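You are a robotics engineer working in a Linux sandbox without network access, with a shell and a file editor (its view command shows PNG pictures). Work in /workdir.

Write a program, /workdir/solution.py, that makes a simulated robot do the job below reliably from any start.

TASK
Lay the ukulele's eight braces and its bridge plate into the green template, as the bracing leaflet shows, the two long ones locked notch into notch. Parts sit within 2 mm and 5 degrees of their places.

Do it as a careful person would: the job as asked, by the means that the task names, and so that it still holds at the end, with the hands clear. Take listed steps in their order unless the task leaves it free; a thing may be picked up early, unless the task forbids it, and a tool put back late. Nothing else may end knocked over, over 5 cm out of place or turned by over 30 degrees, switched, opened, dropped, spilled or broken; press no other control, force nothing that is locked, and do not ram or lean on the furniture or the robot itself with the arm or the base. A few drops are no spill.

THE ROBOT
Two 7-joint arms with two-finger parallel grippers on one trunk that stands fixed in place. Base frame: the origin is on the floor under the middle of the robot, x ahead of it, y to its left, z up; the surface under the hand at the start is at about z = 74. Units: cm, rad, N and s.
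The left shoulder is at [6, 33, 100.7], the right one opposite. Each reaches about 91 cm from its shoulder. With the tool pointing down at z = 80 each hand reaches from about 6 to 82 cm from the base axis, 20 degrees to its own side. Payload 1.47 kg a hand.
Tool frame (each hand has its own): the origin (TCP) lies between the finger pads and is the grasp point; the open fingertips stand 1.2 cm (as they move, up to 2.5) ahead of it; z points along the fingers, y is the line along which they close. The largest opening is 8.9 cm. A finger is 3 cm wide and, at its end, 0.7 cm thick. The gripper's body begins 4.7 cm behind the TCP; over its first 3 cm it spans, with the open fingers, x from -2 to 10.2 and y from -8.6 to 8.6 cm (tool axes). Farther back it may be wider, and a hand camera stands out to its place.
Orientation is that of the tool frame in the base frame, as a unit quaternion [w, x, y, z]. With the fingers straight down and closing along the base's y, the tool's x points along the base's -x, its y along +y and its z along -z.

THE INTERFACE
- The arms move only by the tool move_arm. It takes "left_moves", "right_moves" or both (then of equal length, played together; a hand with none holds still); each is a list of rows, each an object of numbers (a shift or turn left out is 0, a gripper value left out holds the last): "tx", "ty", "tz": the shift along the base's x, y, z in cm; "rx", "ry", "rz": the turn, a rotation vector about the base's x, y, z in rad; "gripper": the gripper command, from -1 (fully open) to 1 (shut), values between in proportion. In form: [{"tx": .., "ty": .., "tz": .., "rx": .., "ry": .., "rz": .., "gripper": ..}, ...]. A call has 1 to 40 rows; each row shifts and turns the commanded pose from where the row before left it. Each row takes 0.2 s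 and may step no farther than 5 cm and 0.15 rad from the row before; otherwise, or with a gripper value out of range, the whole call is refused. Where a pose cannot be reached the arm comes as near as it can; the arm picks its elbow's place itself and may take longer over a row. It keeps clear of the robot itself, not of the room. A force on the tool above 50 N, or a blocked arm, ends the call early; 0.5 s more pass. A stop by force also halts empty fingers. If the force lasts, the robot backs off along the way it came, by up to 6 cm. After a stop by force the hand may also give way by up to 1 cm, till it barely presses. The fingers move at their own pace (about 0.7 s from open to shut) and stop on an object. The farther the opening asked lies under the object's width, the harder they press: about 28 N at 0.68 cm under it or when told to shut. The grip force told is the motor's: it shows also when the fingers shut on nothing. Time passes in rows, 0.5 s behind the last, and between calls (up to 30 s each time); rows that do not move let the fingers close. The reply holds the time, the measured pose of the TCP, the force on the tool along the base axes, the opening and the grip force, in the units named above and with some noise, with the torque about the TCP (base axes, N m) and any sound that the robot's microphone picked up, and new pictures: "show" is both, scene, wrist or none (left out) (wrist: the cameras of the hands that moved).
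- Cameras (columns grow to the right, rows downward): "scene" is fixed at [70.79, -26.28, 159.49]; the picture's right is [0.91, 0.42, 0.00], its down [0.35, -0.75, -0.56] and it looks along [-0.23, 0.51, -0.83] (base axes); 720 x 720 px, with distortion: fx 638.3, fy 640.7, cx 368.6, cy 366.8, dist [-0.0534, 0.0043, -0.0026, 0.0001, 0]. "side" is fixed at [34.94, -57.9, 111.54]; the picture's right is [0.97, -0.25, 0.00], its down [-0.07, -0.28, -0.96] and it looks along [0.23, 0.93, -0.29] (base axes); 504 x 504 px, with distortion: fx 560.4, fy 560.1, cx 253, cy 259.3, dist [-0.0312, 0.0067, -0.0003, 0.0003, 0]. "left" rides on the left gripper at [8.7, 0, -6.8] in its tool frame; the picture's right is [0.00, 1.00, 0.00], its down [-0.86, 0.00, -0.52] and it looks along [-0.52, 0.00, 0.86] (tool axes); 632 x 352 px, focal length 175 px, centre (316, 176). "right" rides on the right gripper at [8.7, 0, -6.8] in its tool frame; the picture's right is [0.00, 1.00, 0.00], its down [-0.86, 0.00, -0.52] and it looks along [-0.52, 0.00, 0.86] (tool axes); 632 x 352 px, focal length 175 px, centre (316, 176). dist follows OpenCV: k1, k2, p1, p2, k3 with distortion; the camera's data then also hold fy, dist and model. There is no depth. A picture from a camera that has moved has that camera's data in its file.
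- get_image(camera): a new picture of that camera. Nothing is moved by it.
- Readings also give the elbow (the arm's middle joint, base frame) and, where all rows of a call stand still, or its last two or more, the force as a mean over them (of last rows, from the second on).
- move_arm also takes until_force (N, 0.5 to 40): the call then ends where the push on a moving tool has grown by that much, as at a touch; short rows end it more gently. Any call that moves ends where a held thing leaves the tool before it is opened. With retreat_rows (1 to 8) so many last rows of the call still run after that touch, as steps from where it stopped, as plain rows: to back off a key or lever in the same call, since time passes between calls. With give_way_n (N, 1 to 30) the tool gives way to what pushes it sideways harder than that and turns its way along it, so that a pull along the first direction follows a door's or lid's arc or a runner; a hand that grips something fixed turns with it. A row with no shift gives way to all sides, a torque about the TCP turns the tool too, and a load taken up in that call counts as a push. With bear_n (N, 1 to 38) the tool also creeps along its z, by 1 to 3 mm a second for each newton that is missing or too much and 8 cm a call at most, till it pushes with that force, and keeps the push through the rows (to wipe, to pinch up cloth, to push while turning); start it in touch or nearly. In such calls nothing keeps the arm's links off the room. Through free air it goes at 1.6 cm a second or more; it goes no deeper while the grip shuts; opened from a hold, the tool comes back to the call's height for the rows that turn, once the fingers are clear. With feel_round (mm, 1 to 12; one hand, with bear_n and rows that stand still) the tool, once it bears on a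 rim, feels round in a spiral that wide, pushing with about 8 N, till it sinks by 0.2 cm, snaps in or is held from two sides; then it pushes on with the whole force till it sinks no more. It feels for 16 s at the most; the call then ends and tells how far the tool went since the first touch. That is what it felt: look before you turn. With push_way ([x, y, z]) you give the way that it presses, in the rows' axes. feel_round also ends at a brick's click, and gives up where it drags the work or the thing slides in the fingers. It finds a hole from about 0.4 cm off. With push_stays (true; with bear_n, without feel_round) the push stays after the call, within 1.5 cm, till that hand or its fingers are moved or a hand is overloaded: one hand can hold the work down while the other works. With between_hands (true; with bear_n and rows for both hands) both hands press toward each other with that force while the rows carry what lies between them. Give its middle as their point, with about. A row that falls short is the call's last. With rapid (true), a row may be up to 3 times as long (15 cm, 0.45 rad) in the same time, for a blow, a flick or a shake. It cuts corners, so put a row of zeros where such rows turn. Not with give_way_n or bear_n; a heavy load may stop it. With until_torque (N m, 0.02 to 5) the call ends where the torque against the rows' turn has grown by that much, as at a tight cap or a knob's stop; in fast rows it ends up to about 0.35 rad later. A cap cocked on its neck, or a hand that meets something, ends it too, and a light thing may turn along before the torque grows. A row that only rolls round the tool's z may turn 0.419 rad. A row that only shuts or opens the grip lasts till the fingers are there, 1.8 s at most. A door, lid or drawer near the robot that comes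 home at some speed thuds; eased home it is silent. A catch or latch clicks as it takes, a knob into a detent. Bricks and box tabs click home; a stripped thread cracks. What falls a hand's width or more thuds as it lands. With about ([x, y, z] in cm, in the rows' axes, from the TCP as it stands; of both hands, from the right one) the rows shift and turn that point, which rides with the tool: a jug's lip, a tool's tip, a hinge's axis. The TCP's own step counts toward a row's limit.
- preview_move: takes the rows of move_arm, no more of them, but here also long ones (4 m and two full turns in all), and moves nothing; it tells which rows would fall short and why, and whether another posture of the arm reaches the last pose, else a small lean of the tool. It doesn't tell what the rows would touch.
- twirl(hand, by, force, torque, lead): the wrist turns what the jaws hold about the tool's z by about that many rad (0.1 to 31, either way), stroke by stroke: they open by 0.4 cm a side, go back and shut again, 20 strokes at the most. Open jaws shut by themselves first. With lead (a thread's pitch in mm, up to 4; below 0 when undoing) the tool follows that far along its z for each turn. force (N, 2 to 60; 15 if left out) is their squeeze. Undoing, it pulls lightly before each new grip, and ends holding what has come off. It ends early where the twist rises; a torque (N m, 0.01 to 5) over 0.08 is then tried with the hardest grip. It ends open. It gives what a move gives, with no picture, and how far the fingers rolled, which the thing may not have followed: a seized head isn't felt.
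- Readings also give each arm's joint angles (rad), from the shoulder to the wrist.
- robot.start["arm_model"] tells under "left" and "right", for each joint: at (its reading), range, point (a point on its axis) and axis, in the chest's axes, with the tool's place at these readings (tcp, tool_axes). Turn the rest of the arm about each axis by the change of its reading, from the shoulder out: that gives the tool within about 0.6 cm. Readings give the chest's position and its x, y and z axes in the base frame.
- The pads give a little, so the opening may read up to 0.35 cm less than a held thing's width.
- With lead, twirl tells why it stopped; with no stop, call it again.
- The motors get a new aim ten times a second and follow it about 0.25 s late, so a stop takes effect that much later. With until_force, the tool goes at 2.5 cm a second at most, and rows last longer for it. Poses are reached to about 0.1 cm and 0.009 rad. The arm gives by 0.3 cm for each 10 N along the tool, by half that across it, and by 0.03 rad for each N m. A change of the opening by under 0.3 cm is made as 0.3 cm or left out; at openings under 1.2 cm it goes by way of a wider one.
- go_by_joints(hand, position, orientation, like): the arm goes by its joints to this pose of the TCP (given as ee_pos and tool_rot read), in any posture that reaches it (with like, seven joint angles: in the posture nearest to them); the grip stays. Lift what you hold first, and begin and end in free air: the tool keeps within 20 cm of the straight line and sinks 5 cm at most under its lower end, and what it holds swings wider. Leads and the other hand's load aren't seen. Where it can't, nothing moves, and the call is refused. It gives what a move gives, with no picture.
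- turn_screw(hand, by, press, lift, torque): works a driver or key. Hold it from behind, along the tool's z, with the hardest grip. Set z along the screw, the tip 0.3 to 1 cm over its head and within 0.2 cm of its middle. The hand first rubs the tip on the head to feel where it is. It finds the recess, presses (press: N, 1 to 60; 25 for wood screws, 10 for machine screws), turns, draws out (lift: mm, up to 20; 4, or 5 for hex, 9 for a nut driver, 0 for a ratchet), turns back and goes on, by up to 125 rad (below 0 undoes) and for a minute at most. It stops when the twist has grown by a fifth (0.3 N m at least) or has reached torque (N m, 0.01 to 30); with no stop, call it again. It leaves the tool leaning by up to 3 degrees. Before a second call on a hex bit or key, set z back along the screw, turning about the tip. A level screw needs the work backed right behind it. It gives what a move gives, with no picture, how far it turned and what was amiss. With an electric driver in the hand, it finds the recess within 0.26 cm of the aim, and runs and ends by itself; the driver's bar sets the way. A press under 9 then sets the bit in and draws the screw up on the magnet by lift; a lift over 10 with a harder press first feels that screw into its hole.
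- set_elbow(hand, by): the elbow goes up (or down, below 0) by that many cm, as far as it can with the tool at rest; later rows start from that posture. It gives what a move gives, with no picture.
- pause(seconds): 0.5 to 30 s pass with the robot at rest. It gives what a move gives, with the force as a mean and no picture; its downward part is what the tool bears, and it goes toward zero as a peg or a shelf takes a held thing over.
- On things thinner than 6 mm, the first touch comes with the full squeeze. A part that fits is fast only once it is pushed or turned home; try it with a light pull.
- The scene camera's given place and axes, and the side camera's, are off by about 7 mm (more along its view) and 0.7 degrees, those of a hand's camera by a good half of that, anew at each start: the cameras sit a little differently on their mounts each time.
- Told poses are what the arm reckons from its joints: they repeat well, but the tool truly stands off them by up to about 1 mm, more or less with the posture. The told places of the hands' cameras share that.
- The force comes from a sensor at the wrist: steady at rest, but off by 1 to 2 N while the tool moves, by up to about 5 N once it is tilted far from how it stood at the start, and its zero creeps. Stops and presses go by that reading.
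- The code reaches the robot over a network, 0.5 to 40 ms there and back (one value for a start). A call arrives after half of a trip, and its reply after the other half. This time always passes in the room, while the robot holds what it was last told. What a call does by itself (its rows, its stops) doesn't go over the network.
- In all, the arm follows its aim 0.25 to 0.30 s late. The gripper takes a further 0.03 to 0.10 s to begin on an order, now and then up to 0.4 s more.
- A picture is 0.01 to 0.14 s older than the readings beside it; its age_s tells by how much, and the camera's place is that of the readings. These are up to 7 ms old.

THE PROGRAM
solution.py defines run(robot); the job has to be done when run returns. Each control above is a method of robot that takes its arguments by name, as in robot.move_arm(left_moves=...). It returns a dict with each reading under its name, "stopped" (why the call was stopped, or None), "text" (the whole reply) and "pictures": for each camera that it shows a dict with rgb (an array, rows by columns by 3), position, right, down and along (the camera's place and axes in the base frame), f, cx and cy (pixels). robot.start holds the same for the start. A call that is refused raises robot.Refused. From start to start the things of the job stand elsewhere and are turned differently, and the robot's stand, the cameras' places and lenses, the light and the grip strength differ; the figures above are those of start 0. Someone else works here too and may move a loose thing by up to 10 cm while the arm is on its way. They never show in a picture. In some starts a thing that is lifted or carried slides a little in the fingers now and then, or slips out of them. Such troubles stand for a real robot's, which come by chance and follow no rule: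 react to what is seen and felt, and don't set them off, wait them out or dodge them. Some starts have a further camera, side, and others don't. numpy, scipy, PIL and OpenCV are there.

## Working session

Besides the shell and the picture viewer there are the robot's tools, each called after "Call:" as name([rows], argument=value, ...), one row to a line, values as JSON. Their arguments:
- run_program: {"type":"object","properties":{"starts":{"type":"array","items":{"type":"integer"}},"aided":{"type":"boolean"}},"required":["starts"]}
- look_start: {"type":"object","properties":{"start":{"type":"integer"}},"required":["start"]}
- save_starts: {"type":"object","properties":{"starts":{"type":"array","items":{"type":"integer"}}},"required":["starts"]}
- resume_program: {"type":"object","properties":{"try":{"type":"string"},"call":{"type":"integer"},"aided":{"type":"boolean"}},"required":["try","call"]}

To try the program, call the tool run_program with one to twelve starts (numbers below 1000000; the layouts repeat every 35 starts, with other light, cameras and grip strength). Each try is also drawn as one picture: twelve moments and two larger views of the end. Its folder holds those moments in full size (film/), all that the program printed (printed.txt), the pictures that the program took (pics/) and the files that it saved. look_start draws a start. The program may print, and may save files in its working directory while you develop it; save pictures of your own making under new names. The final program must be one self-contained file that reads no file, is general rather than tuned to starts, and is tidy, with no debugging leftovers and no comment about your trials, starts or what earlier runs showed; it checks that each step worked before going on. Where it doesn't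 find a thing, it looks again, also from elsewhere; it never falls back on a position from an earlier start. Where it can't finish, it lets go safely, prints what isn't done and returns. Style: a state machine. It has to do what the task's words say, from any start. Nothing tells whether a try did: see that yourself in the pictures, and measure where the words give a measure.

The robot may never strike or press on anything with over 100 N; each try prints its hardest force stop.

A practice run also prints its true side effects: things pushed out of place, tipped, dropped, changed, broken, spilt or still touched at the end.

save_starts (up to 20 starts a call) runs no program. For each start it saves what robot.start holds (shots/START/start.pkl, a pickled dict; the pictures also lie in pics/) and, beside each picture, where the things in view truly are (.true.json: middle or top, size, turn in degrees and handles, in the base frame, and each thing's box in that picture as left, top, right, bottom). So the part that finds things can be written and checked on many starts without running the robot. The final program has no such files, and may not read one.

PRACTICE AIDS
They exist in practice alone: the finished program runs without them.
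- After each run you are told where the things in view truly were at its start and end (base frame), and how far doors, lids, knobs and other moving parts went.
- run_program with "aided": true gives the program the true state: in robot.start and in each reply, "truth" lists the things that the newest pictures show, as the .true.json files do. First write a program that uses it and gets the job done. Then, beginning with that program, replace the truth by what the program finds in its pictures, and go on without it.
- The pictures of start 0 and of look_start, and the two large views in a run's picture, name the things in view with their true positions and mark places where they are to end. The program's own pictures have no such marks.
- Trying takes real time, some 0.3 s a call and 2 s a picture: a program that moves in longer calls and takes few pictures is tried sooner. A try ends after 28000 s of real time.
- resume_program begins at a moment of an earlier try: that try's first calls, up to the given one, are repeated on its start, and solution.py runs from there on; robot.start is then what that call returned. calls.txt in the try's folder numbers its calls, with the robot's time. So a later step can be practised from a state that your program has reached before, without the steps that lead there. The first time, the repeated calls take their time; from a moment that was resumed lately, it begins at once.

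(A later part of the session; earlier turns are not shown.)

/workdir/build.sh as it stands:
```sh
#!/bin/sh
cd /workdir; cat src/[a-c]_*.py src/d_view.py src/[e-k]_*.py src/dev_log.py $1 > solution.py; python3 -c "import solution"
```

```bash
cd /workdir; sed -n 1,360p src/h_job.py
```

```text
# ---------------------------------------------------------------- the job

TABLE_GUESS = 74.0
DRAG_PRESS = 10.0
KINDS = (LOWER, NECK, TRANSVERSE, PLATE, LONG_TONE, SHORT_TONE, FINGER)     # UPPER has LOWER's outline

# Poses of the hands, and places of the camera that looks for the template, in the base frame.
RIGHT_PARKED = (np.array([42.0, -42.0, 95.0]), rad(-90), (0.0, 0.0))
LEFT_READY = (np.array([52.0, 30.0, 97.0]), rad(-180), (0.0, 0.0))
FIRST_LOOKS = ((70.0, 28.0, 102.0), (68.0, 40.0, 99.0), (68.0, 15.0, 99.0), (58.0, 28.0, 105.0))

# Places of the camera, from the template's middle: x, y, z, and the hand's yaw and pitch in degrees.
OVER_TEMPLATE = ((-6, 5, 19, -45, 0), (6, 5, 19, -135, 0), (3, 0, 21, -180, 25), (6, -6, 19, -225, 0), (-6, -6, 19, -310, 0))
LEFT_SURVEY = ((2, -17, 24, -225, 20), (-18, -10, 22, -90, 15), (-18, 16, 22, -90, 15), (0, 26, 22, -90, 20))
RIGHT_OVER_TEMPLATE = ((-8, -14, 22, -90, 20), (-6, -16, 20, -135, 25))
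RIGHT_SURVEY = ((14, -30, 21, -160, 20), (-10, -28, 22, -90, 20))
INSPECTION = ((-3, -9, 15, -135, 10), (3, 0, 15, -135, 10), (0, 9, 15, -90, 10))


def bearing(force):
    return {"bear_n": force, "push_way": [0, 0, -1]}


def by_outline(kind):
    """The kind as which a part is first seen."""
    return LOWER if kind.standing.notch else kind.standing


def pinched(part, tool):
    """The part in the tool frame, once the fingers have centred it and squared it between them."""
    frame = tool.relative(part.frame)
    index = int(np.argmax(np.abs(frame.axes[1, :2])))            # 0 where it is held by its ends
    across = frame.axes[:, index] * np.sign(frame.axes[1, index])
    axes = turn(np.cross(across, [0, 1, 0]) / np.sinc(np.arccos(min(across[1], 1)) / np.pi)) @ frame.axes
    middle = frame.into(np.zeros(3)) * [index, 0, 0] + UP * part.kind.height / 2
    return Part(part.kind, Frame(frame.out(middle) * [1, 0, 1] - axes @ middle, axes))


class GiveUp(Exception):
    """The job cannot be finished."""


class Job:
    """A state machine: each state is a method that returns the next one."""

    def __init__(self, robot):
        self.robot = robot
        self.left, self.right = Arm(robot, "left"), Arm(robot, "right")
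        self.arm = self.left           # the one at work; the other is parked
        self.template = self.room = self.rest = None
        self.loose = []                # parts outside their slots, as last seen
        self.laid = {}                 # slot: part
        self.doubtful = []             # slots whose parts are to be felt again
        self.searched = []             # places that were looked at in vain
        self.blocked = []              # places on the table that proved to be taken
        self.slot = self.part = self.grasp = None
        self.attempts = Counter()

    # ---- keeping track

    @property
    def seat(self):
        return seat_of(self.room, self.slot)

    def count(self, what, limit):
        """How often this has been tried before; gives up beyond the limit."""
        self.attempts[self.slot, what] += 1
        if self.attempts[self.slot, what] > limit:
            raise GiveUp(f"could not {what}")
        return self.attempts[self.slot, what] - 1

    def over_slot(self, frame):
        off = self.seat.relative(frame)
        return np.linalg.norm(off.origin[:2]) < 1.5 and abs(wrap(off.yaw, np.pi)) < 0.3

    def others(self):
        """All things but the part in work."""
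        things = [part for part in self.loose if part is not self.part] + list(self.laid.values())
        return things + [self.rest] * (self.rest is not None)

    def missing(self, kind):
        known = sum(by_outline(part.kind) is by_outline(kind) for part in self.loose + list(self.laid.values()))
        return known < sum(by_outline(slot.kind) is by_outline(kind) for slot in SLOTS)

    def is_new(self, part):
        return not any(overlap(part, old) for old in self.loose)

    def note(self, parts):
        """Takes newly seen parts into the list, in place of what was believed to lie there."""
        for part in parts:
            for old in [old for old in self.loose if overlap(old, part)]:
                if old.notch_known and part.kind.notch:
                    part.kind, part.notch_known = old.kind, True
                    if part.frame.axes[:, 0] @ old.frame.axes[:, 0] < 0:
                        part.frame = part.frame.half_turned()
                self.loose.remove(old)
            self.loose.append(part)
            if part.kind is PLATE and part.frame.origin[2] > self.room.table + 0.4:
                self.rest = Part(REST, Frame.level(part.frame.origin, self.room.table, part.frame.yaw))

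    def doubt_near(self, part):
        """Laid parts near this one may have been disturbed."""
        self.doubtful = [slot for slot in reversed(SLOTS) if slot in self.laid and (
            slot in self.doubtful or part.distance(self.laid[slot].points()).min() < 2.0)]

    def shun(self, grasp):
        self.room.shunned += (grasp,)

    # ---- moving and looking

    def parking_pose(self, arm):
        x, y, _ = self.template.origin
        return (np.array([x - 6, y + 10, 92.0]), rad(-90), (0.0, 0.0)) if arm is self.left else RIGHT_PARKED

    def use(self, hand):
        arm = self.left if hand == "left" else self.right
        if arm is not self.arm:
            self.reach(self.parking_pose(self.arm))
            self.arm = arm
        return arm

    def travel(self, pose, **options):
        """Goes to a pose through free air, keeping the elbow upright. False if the hand did not get there."""
        arm, (p, yaw, tilt) = self.arm, pose
        if self.room and p[1] > self.room.wall - 18 and abs(wound(arm.hand, p, yaw) - arm.yaw) > 0.6:
            x, _, z = self.template.origin                       # a long turn swings the elbow out: not by the wall
            stop = np.array([min(p[0], x - 4), self.room.wall - 24, z + 12])
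            if in_reach(arm.hand, stop, yaw, tilt):
                self.travel((stop, yaw, tilt))
        route = clear_route(self.room, arm, pose) if self.room else [arm.pose, pose]
        if arm.askew() and np.linalg.norm(arm.tilt) < 1.0 and (self.room is None or self.room.clearance(
                Frame(route[0][0], arm.R).out(hand_points(round(arm.opening, 1))), []) > 1.5):
            arm.move(route.pop(0))
            arm.set_posture(*arm.pose)
        arrived = arm.move(*route, **options) and arm.off_aim() < 0.6
        if arm.off_aim() > 0.2:
            arm.resync()
        return arrived

    def reach(self, pose, **options):
        """Travels to a pose; failing that, once more from open air and in a fresh posture."""
        if self.travel(pose, **options):
            return True
        print("NOT ARRIVED", self.arm.p, pose, self.arm.reply["text"][:200])  # dev
        hub = self.template.out(np.array(HUB[self.arm.hand]) + 13 * UP)
        self.arm.back_off(2.0)
        if self.travel((hub, self.arm.yaw, (0.0, 0.0))):
            self.arm.set_posture(hub, self.arm.yaw)
        return self.travel(pose, **options)

    def view(self):
        if self.arm.hand not in self.arm.reply["pictures"]:
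            self.arm.send([{}], show="wrist")
        return View(self.arm)

    def look(self, camera, yaw, pitch):
        """A view from that place of the camera."""
        tilt = (0.0, pitch)
        self.travel((camera - attitude(yaw, tilt) @ CAMERA_ON_TOOL, yaw, tilt), rest=1, show="wrist")
        return self.view()

    def survey(self, places, again=0):
        """Views from places round the template, each time from a little elsewhere and with the hand turned."""
        origin = self.template.origin + again * np.array([-1.5, -1.0, 2.0])
        return [self.look(origin + place, rad(yaw - 30 * again * np.sign(yaw + 180)), rad(pitch))
                for *place, yaw, pitch in places]

    def look_at(self, part, height, aside):
        """A view of a part from above it or beside it, by whichever hand gets there best."""
        target, options = part.middle, []
        camera = at(target[:2] + aside * unit(part.frame.yaw + np.pi / 2), target[2] + height)
        for hand, yaw, pitch in product(("left", "right"), rad(np.arange(-180, 180, 15)), rad([0, 15, 30, 45])):
            arm, axes = self.left if hand == "left" else self.right, attitude(yaw, (0.0, pitch))
            p = camera - axes @ CAMERA_ON_TOOL
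            x, y, z = (target - camera) @ axes @ turn([0.0, -0.545, 0.0])
            if in_reach(hand, p, yaw, (0.0, pitch)) and 0.1 * z < x < 0.7 * z and abs(y) < 1.3 * z:
                points = p + hand_points(0.0) @ axes.T
                if min(self.room.clearance(points, self.loose), points[:, 2].min() - self.room.table) > 1.0:
                    cost = 0.3 * abs(wound(hand, p, yaw) - arm.yaw) + abs(x / z - 0.4) + abs(y / z) + pitch
                    cost += 0.06 * part.kind.length * abs(np.cos(yaw - part.frame.yaw))      # the picture is widest across
                    options.append((cost + 5 * (arm is not self.arm), hand, yaw, pitch))
        if not options:
            return None
        _, hand, yaw, pitch = min(options)
        if self.use(hand).opening > 0.2:
            self.arm.set_opening(0.0)
        return self.look(camera, yaw, pitch)

    def balance_white(self, views):
        x, y, _ = self.template.origin
        colours, seen = Plan(x - 32, x - 16, y - 35, y + 25, TABLE_GUESS, 0.5).paint(views)
        if seen.any():
            grey = np.median(colours[seen], 0) / self.arm.white_balance
            self.arm.white_balance = grey.mean() / grey

    # ---- states: measuring the place of work

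    def get_ready(self):
        for arm, pose in ((self.right, RIGHT_PARKED), (self.left, LEFT_READY)):
            arm.set_posture(*pose)
            arm.set_opening(0.0)
        return self.locate_template

    def locate_template(self):
        camera = FIRST_LOOKS[self.count("find the template", len(FIRST_LOOKS))]
        self.template = find_template(self.look(np.array(camera), rad(-180), 0.0), TABLE_GUESS + TEMPLATE_OVER_TABLE)
        return self.measure_template if self.template else self.locate_template

    def measure_template(self):
        """Feels the template's height, and fits its place and the left camera's mounting to five views."""
        arm, views = self.arm, self.survey(OVER_TEMPLATE, self.count("measure the template", 3))
        self.balance_white(views)
        spot = self.template.out(np.array([-5.5, 0.5, tip_ahead(0.0)]))
        arm.move((spot + 6 * UP, rad(-270), (0.0, 0.0)), (spot + 1.5 * UP,))
        felt = arm.feel(-3.0 * UP, force=3)
        self.template.origin[2] = arm.p[2] - tip_ahead(0.0)
        arm.shift(12 * UP)
        template = calibrate(views, self.template, [1, 1, 1e-3, 1e-5, 1e-5, 0.05]) if felt else None
        if template is None:
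            return self.measure_template
        self.template = template
        return partial(self.measure_room, views)

    def measure_room(self, views):
        around = self.survey(LEFT_SURVEY, self.count("see the wall and the leaflet", 3))
        table = self.template.origin[2] - TEMPLATE_OVER_TABLE
        wall = find_wall(around[-1], self.template, table)
        leaflet = find_leaflet(views[1:4] + around[:1], self.template, table)
        if wall is None or leaflet is None:
            return partial(self.measure_room, self.survey(OVER_TEMPLATE, 1))
        self.room = Room(self.template, wall, leaflet)
        self.note(find_parts(views + around, self.room, KINDS))
        return self.measure_right_camera

    def measure_right_camera(self):
        self.use("right")
        for again in range(3):
            views = self.survey(RIGHT_OVER_TEMPLATE, again)
            self.balance_white(views)
            if calibrate(views, self.template, [1e-3, 1e-3, 1e-3, 1e-5, 1e-5, 1e-4]):
                break
        parts = find_parts(views + self.survey(RIGHT_SURVEY), self.room, KINDS)
        self.note([part for part in parts if part.middle[1] < self.template.origin[1] - 20 or self.is_new(part)])
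        return self.take_stock

    def take_stock(self):
        """Looks over the table once more for parts that the hands may have hidden."""
        for hand, places in (("right", RIGHT_SURVEY), ("left", LEFT_SURVEY)):
            if any(self.missing(kind) for kind in KINDS):
                self.use(hand)
                self.note(list(filter(self.is_new, find_parts(self.survey(places, 1), self.room, KINDS))))
        return self.next_slot

    # ---- states: finding the part

    def next_slot(self):
        self.part, self.searched, self.room.shunned = None, [], ()
        if self.doubtful:
            self.slot = self.doubtful.pop(0)
            return self.press
        self.slot = next((slot for slot in SLOTS if slot not in self.laid), None)
        return self.find_part if self.slot else self.inspect

    def find_part(self):
        kind = self.slot.kind
        fits = [part for part in self.loose if part.kind is kind
                or (by_outline(part.kind) is by_outline(kind) and not part.notch_known)]
        if not fits:
            return self.search
        self.part = min(fits, key=lambda part: (not part.stray, not part.notch_known,
                                                np.linalg.norm(part.middle - SHOULDER["left"])))
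        if self.part.glimpsed:
            return self.examine
        unsure = self.part.kind.notch and not self.part.notch_known and not self.part.stray
        return self.find_notch if unsure else self.choose_grasp

    def newcomers(self, views, kind):
        """The parts of that kind that the views show and that are not known yet. The other parts are noted."""
        parts = [part for part in find_parts(views, self.room, KINDS + postures(kind)[1:])
                 if part.kind is PLATE or not (self.rest and overlap(part, self.rest))]
        new = [part for part in parts if by_outline(part.kind) is kind
               and not any(by_outline(old.kind) is kind and overlap(old, part) for old in self.loose)]
        settled = [old for old in self.loose if not (old.glimpsed or old.stray or old.kind.toppled)]
        self.note([replace(part, glimpsed=not any(by_outline(old.kind) is part.kind and overlap(old, part) for old in settled))
                   for part in parts if part not in new and not part.kind.toppled])
        return new

    def leads(self, kind, again):
        """Looks over the whole table for a part of that kind, and then for anything that might be one."""
        views, hints = [], []
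        for hand, places in (("left", OVER_TEMPLATE[1::3] + LEFT_SURVEY), ("right", RIGHT_SURVEY)):
            self.use(hand).set_opening(0.0)
            seen = self.survey(places, again)
            yield from self.newcomers(seen, kind)
            views += seen
        for view in views:
            rest = unexplained(view, self.room, kind, self.others())
            hints += likely_places([rest], kind, view.camera.origin, 20.0, [self.room.table + 2.0])
        for _, frame in sorted(hints, key=lambda hint: -hint[0]):
            yield Part(kind, frame)

    def search(self):
        """Follows up the best lead to the part that has not been tried yet."""
        kind = by_outline(self.slot.kind)
        again = self.count("find the " + self.slot.kind.name, 8) % 3
        if not self.missing(kind):               # one cross brace was taken for the other
            for part in self.loose:
                part.notch_known = False
            return self.find_part
        for part in self.leads(kind, again):
            if all(np.linalg.norm((part.middle - place)[:2]) > 3.0 for place in self.searched):
                self.part = part
                self.loose.append(part)
                self.searched.append(part.middle)
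                return self.examine
        self.searched = []
        return self.search

    def examine(self):
        """The part may not be as it was believed to lie: looks at that place from above and from both sides."""
        self.count("keep track of the " + self.slot.kind.name, 20)
        believed, kind, self.part = self.part, by_outline(self.part.kind), None
        self.loose.remove(believed)
        views, found = [], []
        for height, aside in ((21.0, 0.0), (15.0, 9.0), (15.0, -9.0)):
            view = self.look_at(found[0] if found else believed, height, aside)
            if view:
                views.append(view)
                found += [part for part in self.newcomers([view], kind)
                          if np.linalg.norm(part.middle - believed.middle) < 14.0]
        part = next(filter(None, (true_posture(views, self.room, part) for part in found)), None)
        if part:
            part = level_or_propped(views, self.room, part, self.others())
        elif views:
            part = find_stray(views, self.room, kind, believed.middle, self.others())
        if part and part.stray:
            self.loose.append(part)
            self.doubt_near(part)
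        elif part:
            self.note([part])
            return self.next_slot if self.doubtful else self.find_part
        elif self.over_slot(believed.frame) and not believed.stray:      # it may have fallen in
            return partial(self.press, suspect=True)
        return self.find_part

    def find_notch(self):
        """Tells the two cross braces apart, and which way round they lie."""
        again = self.count("make out the notch", 12) % 3
        side = np.sign(self.part.frame.into(self.template.origin)[1])
        for aside in (11.0, -11.0, 7.0, -7.0):
            view = self.look_at(self.part, 14.0 + again, side * aside)
            if view is None:
                continue
            part = fit_part([view], self.part, ON_A_LEVEL, (5, 3, 2), [self.room.table_mask(view)])
            top, under = notch_side(view, part, "top"), notch_side(view, part, "under")
            print("notch", round(top, 2), round(under, 2), round(part.certainty(1), 2))  # dev
            if part.score > 0.6 and max(abs(top), abs(under)) > 0.25:
                self.part.kind = LOWER if abs(top) > abs(under) else UPPER
                self.part.frame = part.frame if max(top, under, key=abs) > 0 else part.frame.half_turned()
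```

```bash
cd /workdir; sed -n 361,720p src/h_job.py
```

```text
                self.part.notch_known = True
                return self.find_part
        return self.examine

    # ---- states: getting hold of it

    def choose_grasp(self):
        self.count("get a hold on the " + self.slot.kind.name, 20)
        room, part, things = self.room, self.part, self.others()
        if self.rest and not part.stray and self.rest.distance(part.frame.out(np.array([2.0, 0.0, -0.1]))) < 0:
            things.remove(self.rest)             # the plate lies on it
        if part.stray:
            best = stray_grasp(room, part, things)
        else:
            best = direct_grasp(room, part, self.slot, things, self.laid.values())
        self.grasp = (best or end_grasp(room, part, things) or any_grasp(room, part, things)
                      or any_drag(room, part, things) or any_grasp(room, part, things, tight=True))
        if self.grasp is None:
            room.shunned = ()
            return self.examine
        return self.approach

    def approach(self):
        """Brings the hand short of the grasp, and measures the part again from there."""
        grasp, part = self.grasp, self.part
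        self.use(grasp.hand)
        pose = (grasp.backed_off(LOOK_FROM), grasp.yaw, grasp.tilt) if part.stray else grasp.lookout(self.room, part).pose
        if not self.reach(pose, opening=grasp.opening, rest=1, show="wrist"):
            self.shun(grasp)
            return self.choose_grasp
        if not part.stray:
            view = self.view()
            masks = [self.room.table_mask(view)]
            fit = fit_part([view], part, ON_A_LEVEL, (8, 5, 3, 2), masks)
            print("off", part.frame.into(fit.frame.origin)[:2].round(1), round(fit.certainty(1), 2), end=" ")  # dev
            if fit.certainty(1) < 0.5:
                return self.examine
            self.grasp, part.frame = grasp.carried(part.frame, fit.frame), fit.frame
        return self.take if grasp.drag is None else self.drag

    def descend(self, above, below):
        """Comes down to the grasp and feels on; how high over it the fingers have ended."""
        arm, grasp = self.arm, self.grasp
        arm.move((grasp.backed_off(LOOK_FROM), grasp.yaw, grasp.tilt), (grasp.backed_off(2.4),))
        if arm.move((grasp.backed_off(above),), step=0.5, until_force=6) and above:
            arm.feel(grasp.p - below * UP - arm.aim)
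        off = arm.p - grasp.p
        print("down", off.round(2), end=" ")  # dev
        return off[2] if np.linalg.norm(off[:2]) < 0.4 else np.inf

    def missed(self):
        self.shun(self.grasp)
        self.arm.move((self.grasp.backed_off(LOOK_FROM),), step=2.5)
        return self.examine

    def drag(self):
        """Draws the part toward the open with the fingertips on its top, as long as they stay on it."""
        arm, shift = self.arm, self.grasp.drag
        if abs(self.descend(0.8, 0.6)) > 0.35:
            return self.missed
        start, stretches = arm.p, int(np.ceil(np.linalg.norm(shift) / 2.0))
        for _ in range(3):
            if arm.force[2] < DRAG_PRESS - 1.5:
                arm.shift(-0.045 * (DRAG_PRESS - arm.force[2]) * UP, step=0.1, rest=2)
        print("N%.1f" % arm.force[2], end=" ")  # dev
        for _ in range(stretches):
            moved = arm.shift(shift / stretches, step=0.25, rest=2, until_force=DRAG_PRESS)
            print("n%.1f" % arm.force[2], end=" ")  # dev
            sideways = abs((arm.p - start) @ self.part.frame.axes[:, 1])
            if not moved or arm.force[2] < 0.4 * DRAG_PRESS or sideways > 3 * self.part.kind.width:
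                break
        print("DRAG", shift.round(1), (arm.p - start).round(1), arm.force)  # dev
        self.part.frame = Frame(self.part.frame.origin + (arm.p - start) * [1, 1, 0], self.part.frame.axes)
        over = at(arm.p, arm.p[2] + 1.0)
        arm.move((over,), (over - 3.5 * arm.R[:, 2],), step=1.0)
        return self.choose_grasp

    def take(self):
        arm, part = self.arm, self.part
        if part.stray:
            high = self.descend(1.0, 0.6 if part.kind is PLATE else 0.2) - 0.2
        elif part.kind is PLATE or self.grasp.by_ends:           # too thin, unless the fingertips are right down
            high = self.descend(0.6, 0.3)
        else:
            high = self.descend(0.0, 0.0)
        if high > 0.3:
            return self.missed
        arm.set_opening(0.0)
        width = part.kind.length if self.grasp.by_ends else part.kind.width
        if arm.opening < 0.2 and part.kind is PLATE and self.over_slot(part.frame):      # it lies flush
            return self.release
        if arm.opening < 0.2 or (abs(arm.opening - width + 0.1) > 0.3 and not part.stray):
            print("WRONG WIDTH", arm.opening)  # dev
            arm.set_opening(self.grasp.opening)
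            return self.missed
        arm.held = pinched(part, arm.frame)
        arm.shift(2.0 * UP, step=1.0)
        if not self.grasp.direct:
            return self.set_aside
        return self.hand_over if part.kind.toppled else self.align

    def dropped(self):
        """The part has left the fingers."""
        arm = self.arm
        fell = arm.frame.then(arm.held.frame)
        self.part.kind, self.part.notch_known, arm.held = arm.held.kind, False, None
        on_board = outside_board(self.template, fell.origin) < 0
        self.part.frame = Frame.level(fell.origin, self.template.origin[2] if on_board else self.room.table, fell.yaw)
        arm.set_opening(self.grasp.opening)
        arm.back_off(LOOK_FROM)
        return self.examine

    def set_aside(self, before=0.0):
        """Puts the part down on the open table, to be taken afresh."""
        self.count("put the " + self.slot.kind.name + " down", 12)
        arm, part, things = self.arm, self.part, self.others() + self.blocked
        there = parking_place(self.room, arm, self.slot, things, self.laid.values())
        if there is None:
            raise GiveUp("no room to put the " + part.kind.name + " down")
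        p, yaw, tilt = pose_of(there.frame.then(arm.held.frame.inverse()))
        p[2] = max(p[2], self.room.table - (finger_points(arm.opening) @ attitude(yaw, tilt)[2]).min())
        if not self.reach((p + 2.0 * UP, yaw, tilt)):
            self.blocked.append(there)
            return self.set_aside
        if arm.move((p + 0.9 * UP,), step=0.5, until_force=5):
            arm.feel(-1.8 * UP, force=3)
        print("aside", (arm.p - p).round(2), end=" ")  # dev
        high = arm.p[2] - p[2]
        if high > 0.35 + 0.5 * part.stray:       # something lies there, or the part has slid down in the fingers
            self.blocked.append(there)
            arm.shift(2.0 * UP)
            if abs(high - before) > 0.2:
                return partial(self.set_aside, high)
            arm.feel(-2.5 * UP, force=3)
        unsure = part.stray or part.kind is not there.kind
        part.kind, part.frame = there.kind, there.frame
        arm.let_go(0.6)
        arm.back_off(LOOK_FROM)
        if unsure:
            return self.examine
        return self.next_slot if self.doubtful else self.find_part

    def hand_over(self):
        """Stands a toppled brace up: each hand leans by half the turn, and it goes from one to the other."""
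        giver = self.arm
        along = giver.held.frame.into(np.zeros(3))[0]
        offered, grasp, held = meeting(self.room, giver.held.kind, giver.hand, along)
        if not self.reach(pose_of(offered.then(giver.held.frame.inverse()))):
            return self.set_aside
        taker = self.arm = self.left if grasp.hand == "left" else self.right
        self.grasp = grasp = replace(grasp, p=grasp.p + giver.frame.then(giver.held.frame).origin - offered.origin)
        met = self.reach((grasp.backed_off(8.0), grasp.yaw, grasp.tilt), opening=grasp.opening) and abs(self.descend(0, 0)) < 0.25
        if met:
            taker.set_opening(0.0)
            met = abs(taker.opening - held.kind.width + 0.1) < 0.3
        print("MET", met, taker.opening, taker.force, taker.reply["text"][:150])  # dev
        if met:
            giver.let_go(0.5)
            taker.held, self.part.notch_known = held, False
        else:
            taker.set_opening(grasp.opening)
        self.arm, busy = (giver, taker) if met else (taker, giver)
        self.arm.back_off(9.0)
        self.use(busy.hand)
        return self.set_aside

    # ---- states: laying it

    def align(self):
        """Carries the part over its slot."""
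        arm, seat = self.arm, self.seat
        self.count("lay the " + self.slot.kind.name, 8)
        way = seating(self.room, self.part, self.grasp, self.slot, self.laid.values())
        if way is None:
            return self.set_aside
        if way.axes[:, 0] @ seat.axes[:, 0] < 0:
            arm.held = arm.held.half_turned()
        over = seat.nudged([0, 0, CARRY_OVER_TEMPLATE + SLOT_DEPTH, 0, 0, 0])
        if not self.reach(pose_of(over.then(arm.held.frame.inverse())), rest=1):
            return self.set_aside
        return {PLATE: self.lay_plate, UPPER: self.lock}.get(self.slot.kind, self.insert)

    def in_slot(self):
        """Where the held part is, from its seat."""
        return self.seat.into(self.arm.frame.then(self.arm.held.frame).origin)

    def touch_down(self, x, y, roll, pitch):
        """Lowers the held part, off its seat by x and y and at that lean, till it touches."""
        arm = self.arm
        height = 0.9 + pitch * self.slot.kind.length / 2
        start = self.seat.nudged([x, y, height + 0.3, -roll, pitch, 0])
        arm.move(pose_of(start.then(arm.held.frame.inverse())), step=1.5)
        lag = self.in_slot() - self.seat.into(start.origin)
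        arm.shift(-self.seat.axes @ lag * [1, 1, 0] - 0.3 * UP)
        arm.feel(-(height + 0.3) * UP)
        self.report("A")  # dev

    def rock(self, pitch, shift, **options):
        """Brings the part to that pitch with no roll, turning it about its leading end."""
        arm = self.arm
        nose = arm.held.frame.nudged([self.slot.kind.length / 2, 0, 0, 0, 0, 0])
        now = Frame(arm.aim, attitude(arm.yaw, arm.tilt)).then(nose)
        lean = turn_of(now.axes.T @ self.seat.axes @ turn([0.0, pitch, 0.0]))
        frames = [Frame(now.origin + t * self.seat.axes @ shift, now.axes @ turn(t * lean)) for t in (1 / 3, 2 / 3, 1)]
        arm.move(*[pose_of(frame.then(nose.inverse())) for frame in frames], step=0.1, rest=2, **options)
        self.report("R")  # dev

    def settle(self, pitch, height, force):
        """Swings the part's tail from side to side, first toward the slot's middle, till it lies no higher than that."""
        arm, half = self.arm, self.slot.kind.length / 2
        way = -np.copysign(0.18, self.in_slot()[1])
        for aside in (way, way, -3 * way, -way):
            if self.in_slot()[2] > height:
                arm.held.frame = arm.held.frame.nudged([0, -aside, 0, 0, 0, aside / half])
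                print("W%+.2f" % aside, end=" ")  # dev
                self.rock(pitch, [0.0, 0.0, 0.0], **bearing(force))
        return self.in_slot()[2] <= height

    def insert(self):
        """Sets one lower corner into the slot, slides to the slot's side and end, and lays the part down."""
        arm, kind, side, (x, y, _) = self.arm, self.slot.kind, self.slot.side, self.seat.axes.T
        roll, pitch = min(0.2, 0.15 / kind.width), np.clip(0.45 / kind.length, 0.035, 0.1)
        self.touch_down(-0.6, -0.2 * side, roll * side, pitch)
        if not arm.slide(1.0 * side * y, 0.25, force=6, **bearing(3)):
            return self.withdraw
        self.report("B")  # dev
        self.rock(pitch, [0.0, -0.04 * side, 0.0], **bearing(4))
        if not arm.slide((1.3 if kind is FINGER else 1.5) * x, 0.65, force=6, **bearing(3)):
            return self.withdraw
        self.report("D")  # dev
        self.rock(0.0, [-0.04, 0.0, 0.0], **bearing(7))
        return self.release if self.settle(0.0, 0.2, 5) else self.withdraw

    def lock(self):
        """Finds the slot's end with the brace's tip, high over the lower one, and swings it down into the notch."""
        arm, (x, y, _) = self.arm, self.seat.axes.T
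        self.touch_down(-0.6, -0.2, 0.2, 0.165)
        arm.shift(-0.15 * UP)
        if not arm.slide(1.1 * y, 0.3):
            return self.withdraw
        self.report("B")  # dev
        self.rock(0.165, [0.0, -0.04, -0.12])
        if not arm.slide(1.5 * x, 0.65, force=3):
            return self.withdraw
        self.report("D")  # dev
        self.rock(0.08, [0.04, 0.0, 0.0])
        self.rock(0.035, [0.0, 0.0, 0.0], **bearing(3))
        if not self.settle(0.035, 0.48, 3):      # notch into notch
            return self.withdraw
        self.rock(0.0, [0.0, 0.0, 0.0], **bearing(3))
        self.rock(0.0, [-0.04, 0.0, 0.0], **bearing(7))
        return self.release if self.settle(0.0, 0.2, 5) else self.withdraw

    def lay_plate(self):
        """Lets the plate tip into its slot from behind, and pushes it home with one finger."""
        arm, short = self.arm, 0.55
        self.touch_down(0.0, -short, 0.0, 0.0)
        tips, arm.held = arm.p[2] - tip_ahead(arm.opening) - self.template.origin[2], None
        arm.move((at(arm.aim, arm.p[2] + 0.1 - np.clip(tips, 0.0, 0.1)),), opening=PLATE.width + 2 * RELEASE_GAP, rest=3)
        arm.feel((RELEASE_GAP + short + 0.3) * self.seat.axes[:, 1], force=4, step=0.1)
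        return self.release

    def withdraw(self):
        """The part has not gone in: lifts it out to take it afresh."""
        self.arm.resync()
        self.arm.shift(2.5 * UP, step=0.3)
        self.doubt_near(Part(self.slot.kind, self.seat))
        return self.set_aside

    def release(self):
        if self.arm.held:
            self.arm.let_go(RELEASE_GAP)
        self.arm.shift(LOOK_FROM * UP, step=2.0)
        self.loose.remove(self.part)
        return self.press

    def press(self, suspect=False):
        """Feels whether the part's top is at its height. If not, or if it is suspect, it is to be laid afresh."""
        arm, kind, seat = self.use("left"), self.slot.kind, self.seat
        along = {LOWER: 1.5, UPPER: NOTCH_AT}.get(kind, 0.0)
        spot = seat.out(np.array([along, -0.3 * (kind is PLATE), kind.height + tip_ahead(0.0)]))
        touch = min((Grasp("left", spot, seat.yaw + flip, (0.0, 0.0), 0.0) for flip in (0.0, np.pi)),
                    key=lambda one: abs(wound("left", spot, one.yaw) - arm.yaw) + 9 * (not one.reachable()))
        self.reach((spot + 2.2 * UP, touch.yaw, touch.tilt), opening=0.0, rest=2)
        if arm.move((spot + 0.7 * UP,), step=0.5, until_force=5):
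            arm.feel(-1.3 * UP, force=3)
        high = arm.p[2] - spot[2]
        print("PRESS %.2f" % high)  # dev
        arm.shift(LOOK_FROM * UP)
        if abs(high) < 0.15 and not suspect:
            self.laid[self.slot] = Part(kind, seat)
            return self.next_slot
        if kind is LOWER and SLOTS[1] in self.laid:          # the upper one has to come out first
            self.doubtful.append(self.slot)
            self.slot, high = SLOTS[1], 0.0
        self.laid.pop(self.slot, None)
        self.part = Part(self.slot.kind, self.seat.nudged([0, 0, max(high, 0.0), 0, 0, 0]), stray=True)
        self.loose.append(self.part)
        self.doubt_near(self.part)
        return self.choose_grasp if -0.15 < high < 0.6 else self.examine

    def inspect(self, suspects=()):
        """Looks whether each part lies in its slot. One that twice seems not to is laid afresh."""
        self.use("left")
        views = self.survey(INSPECTION, self.count("confirm that all parts lie in their slots", 8) % 2)
        wrong = [slot for slot in reversed(SLOTS) if not lies_so(views, self.laid[slot], self.laid.values())]
        self.slot = next((slot for slot in wrong if slot in suspects), None)
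        if self.slot:
            self.count("seat the " + self.slot.kind.name, 2)
            return partial(self.press, suspect=True)
        return partial(self.inspect, wrong) if wrong else None

    def report(self, tag):  # dev
        print(tag, *["%.2f" % v for v in self.in_slot()], "F%.0f,%.0f,%.0f" % tuple(self.seat.axes.T @ self.arm.force), end=" | ")  # dev

    def finish(self):
        """Puts down what is still held, and takes the hands out of the way."""
        arm = self.arm
        if arm.held:
            width, arm.held = arm.held.kind.width, None
            arm.feel((self.room.table - arm.p[2]) * UP, force=4, step=0.3)
            arm.set_opening(width + 1.0)
            arm.back_off(LOOK_FROM)
        if self.room:
            self.reach(self.parking_pose(arm))


def run(robot):
    job = Job(robot)
    state = job.get_ready
    while state:
        try:
            state = state()
        except Slipped:
            state = job.dropped
        except (GiveUp, robot.Refused) as reason:
            print(f"Not done: {reason}. Not laid:", ", ".join(slot.kind.name for slot in SLOTS if slot not in job.laid))
            state = None
    job.finish()
```

```bash
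cd /workdir; ./build.sh; tail -20 solution.py
```

```text
        if name == 'align' and r != self.set_aside and 0: _cmp('HELD', self, self.arm.frame.then(self.arm.held.frame))
        if name == 'approach' and r in (self.take, self.drag): _cmp('SEEN', self, self.part.frame)
        if name == 'examine':
            for t in self.arm.reply.get('truth', []):
                if t['name'] == self.slot.kind.name: print('TRUE', t['centre'], t['yaw'], t['tilt'], end=' ')
            for q in self.loose:
                if by_outline(q.kind) is by_outline(self.slot.kind): print('FOUND', 'stray' * q.stray, 'inverted' if q.kind.inverted else 'lying' * bool(q.kind.toppled), q.middle.round(1), round(np.degrees(q.frame.yaw)), round(np.degrees(np.arccos(min(1, q.frame.axes[2, 2])))), round(q.certainty(1), 2), end=' ')
            print()
        return r
    return g
for _n in _QUIET + 'search examine missed drag dropped set_aside hand_over withdraw'.split():
    setattr(Job, _n, _tagged(_n, getattr(Job, _n)))
_run = run
def run(robot):
    p = _Proxy(robot)
    try:
        _run(p)
    finally:
        open('dev.txt', 'w').write(_out.getvalue())
        _pk.dump(p.log, open('log.pkl', 'wb')); _pk.dump(p.snap, open('snap.pkl', 'wb')); _pk.dump(p.states, open('states.pkl', 'wb'))
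```

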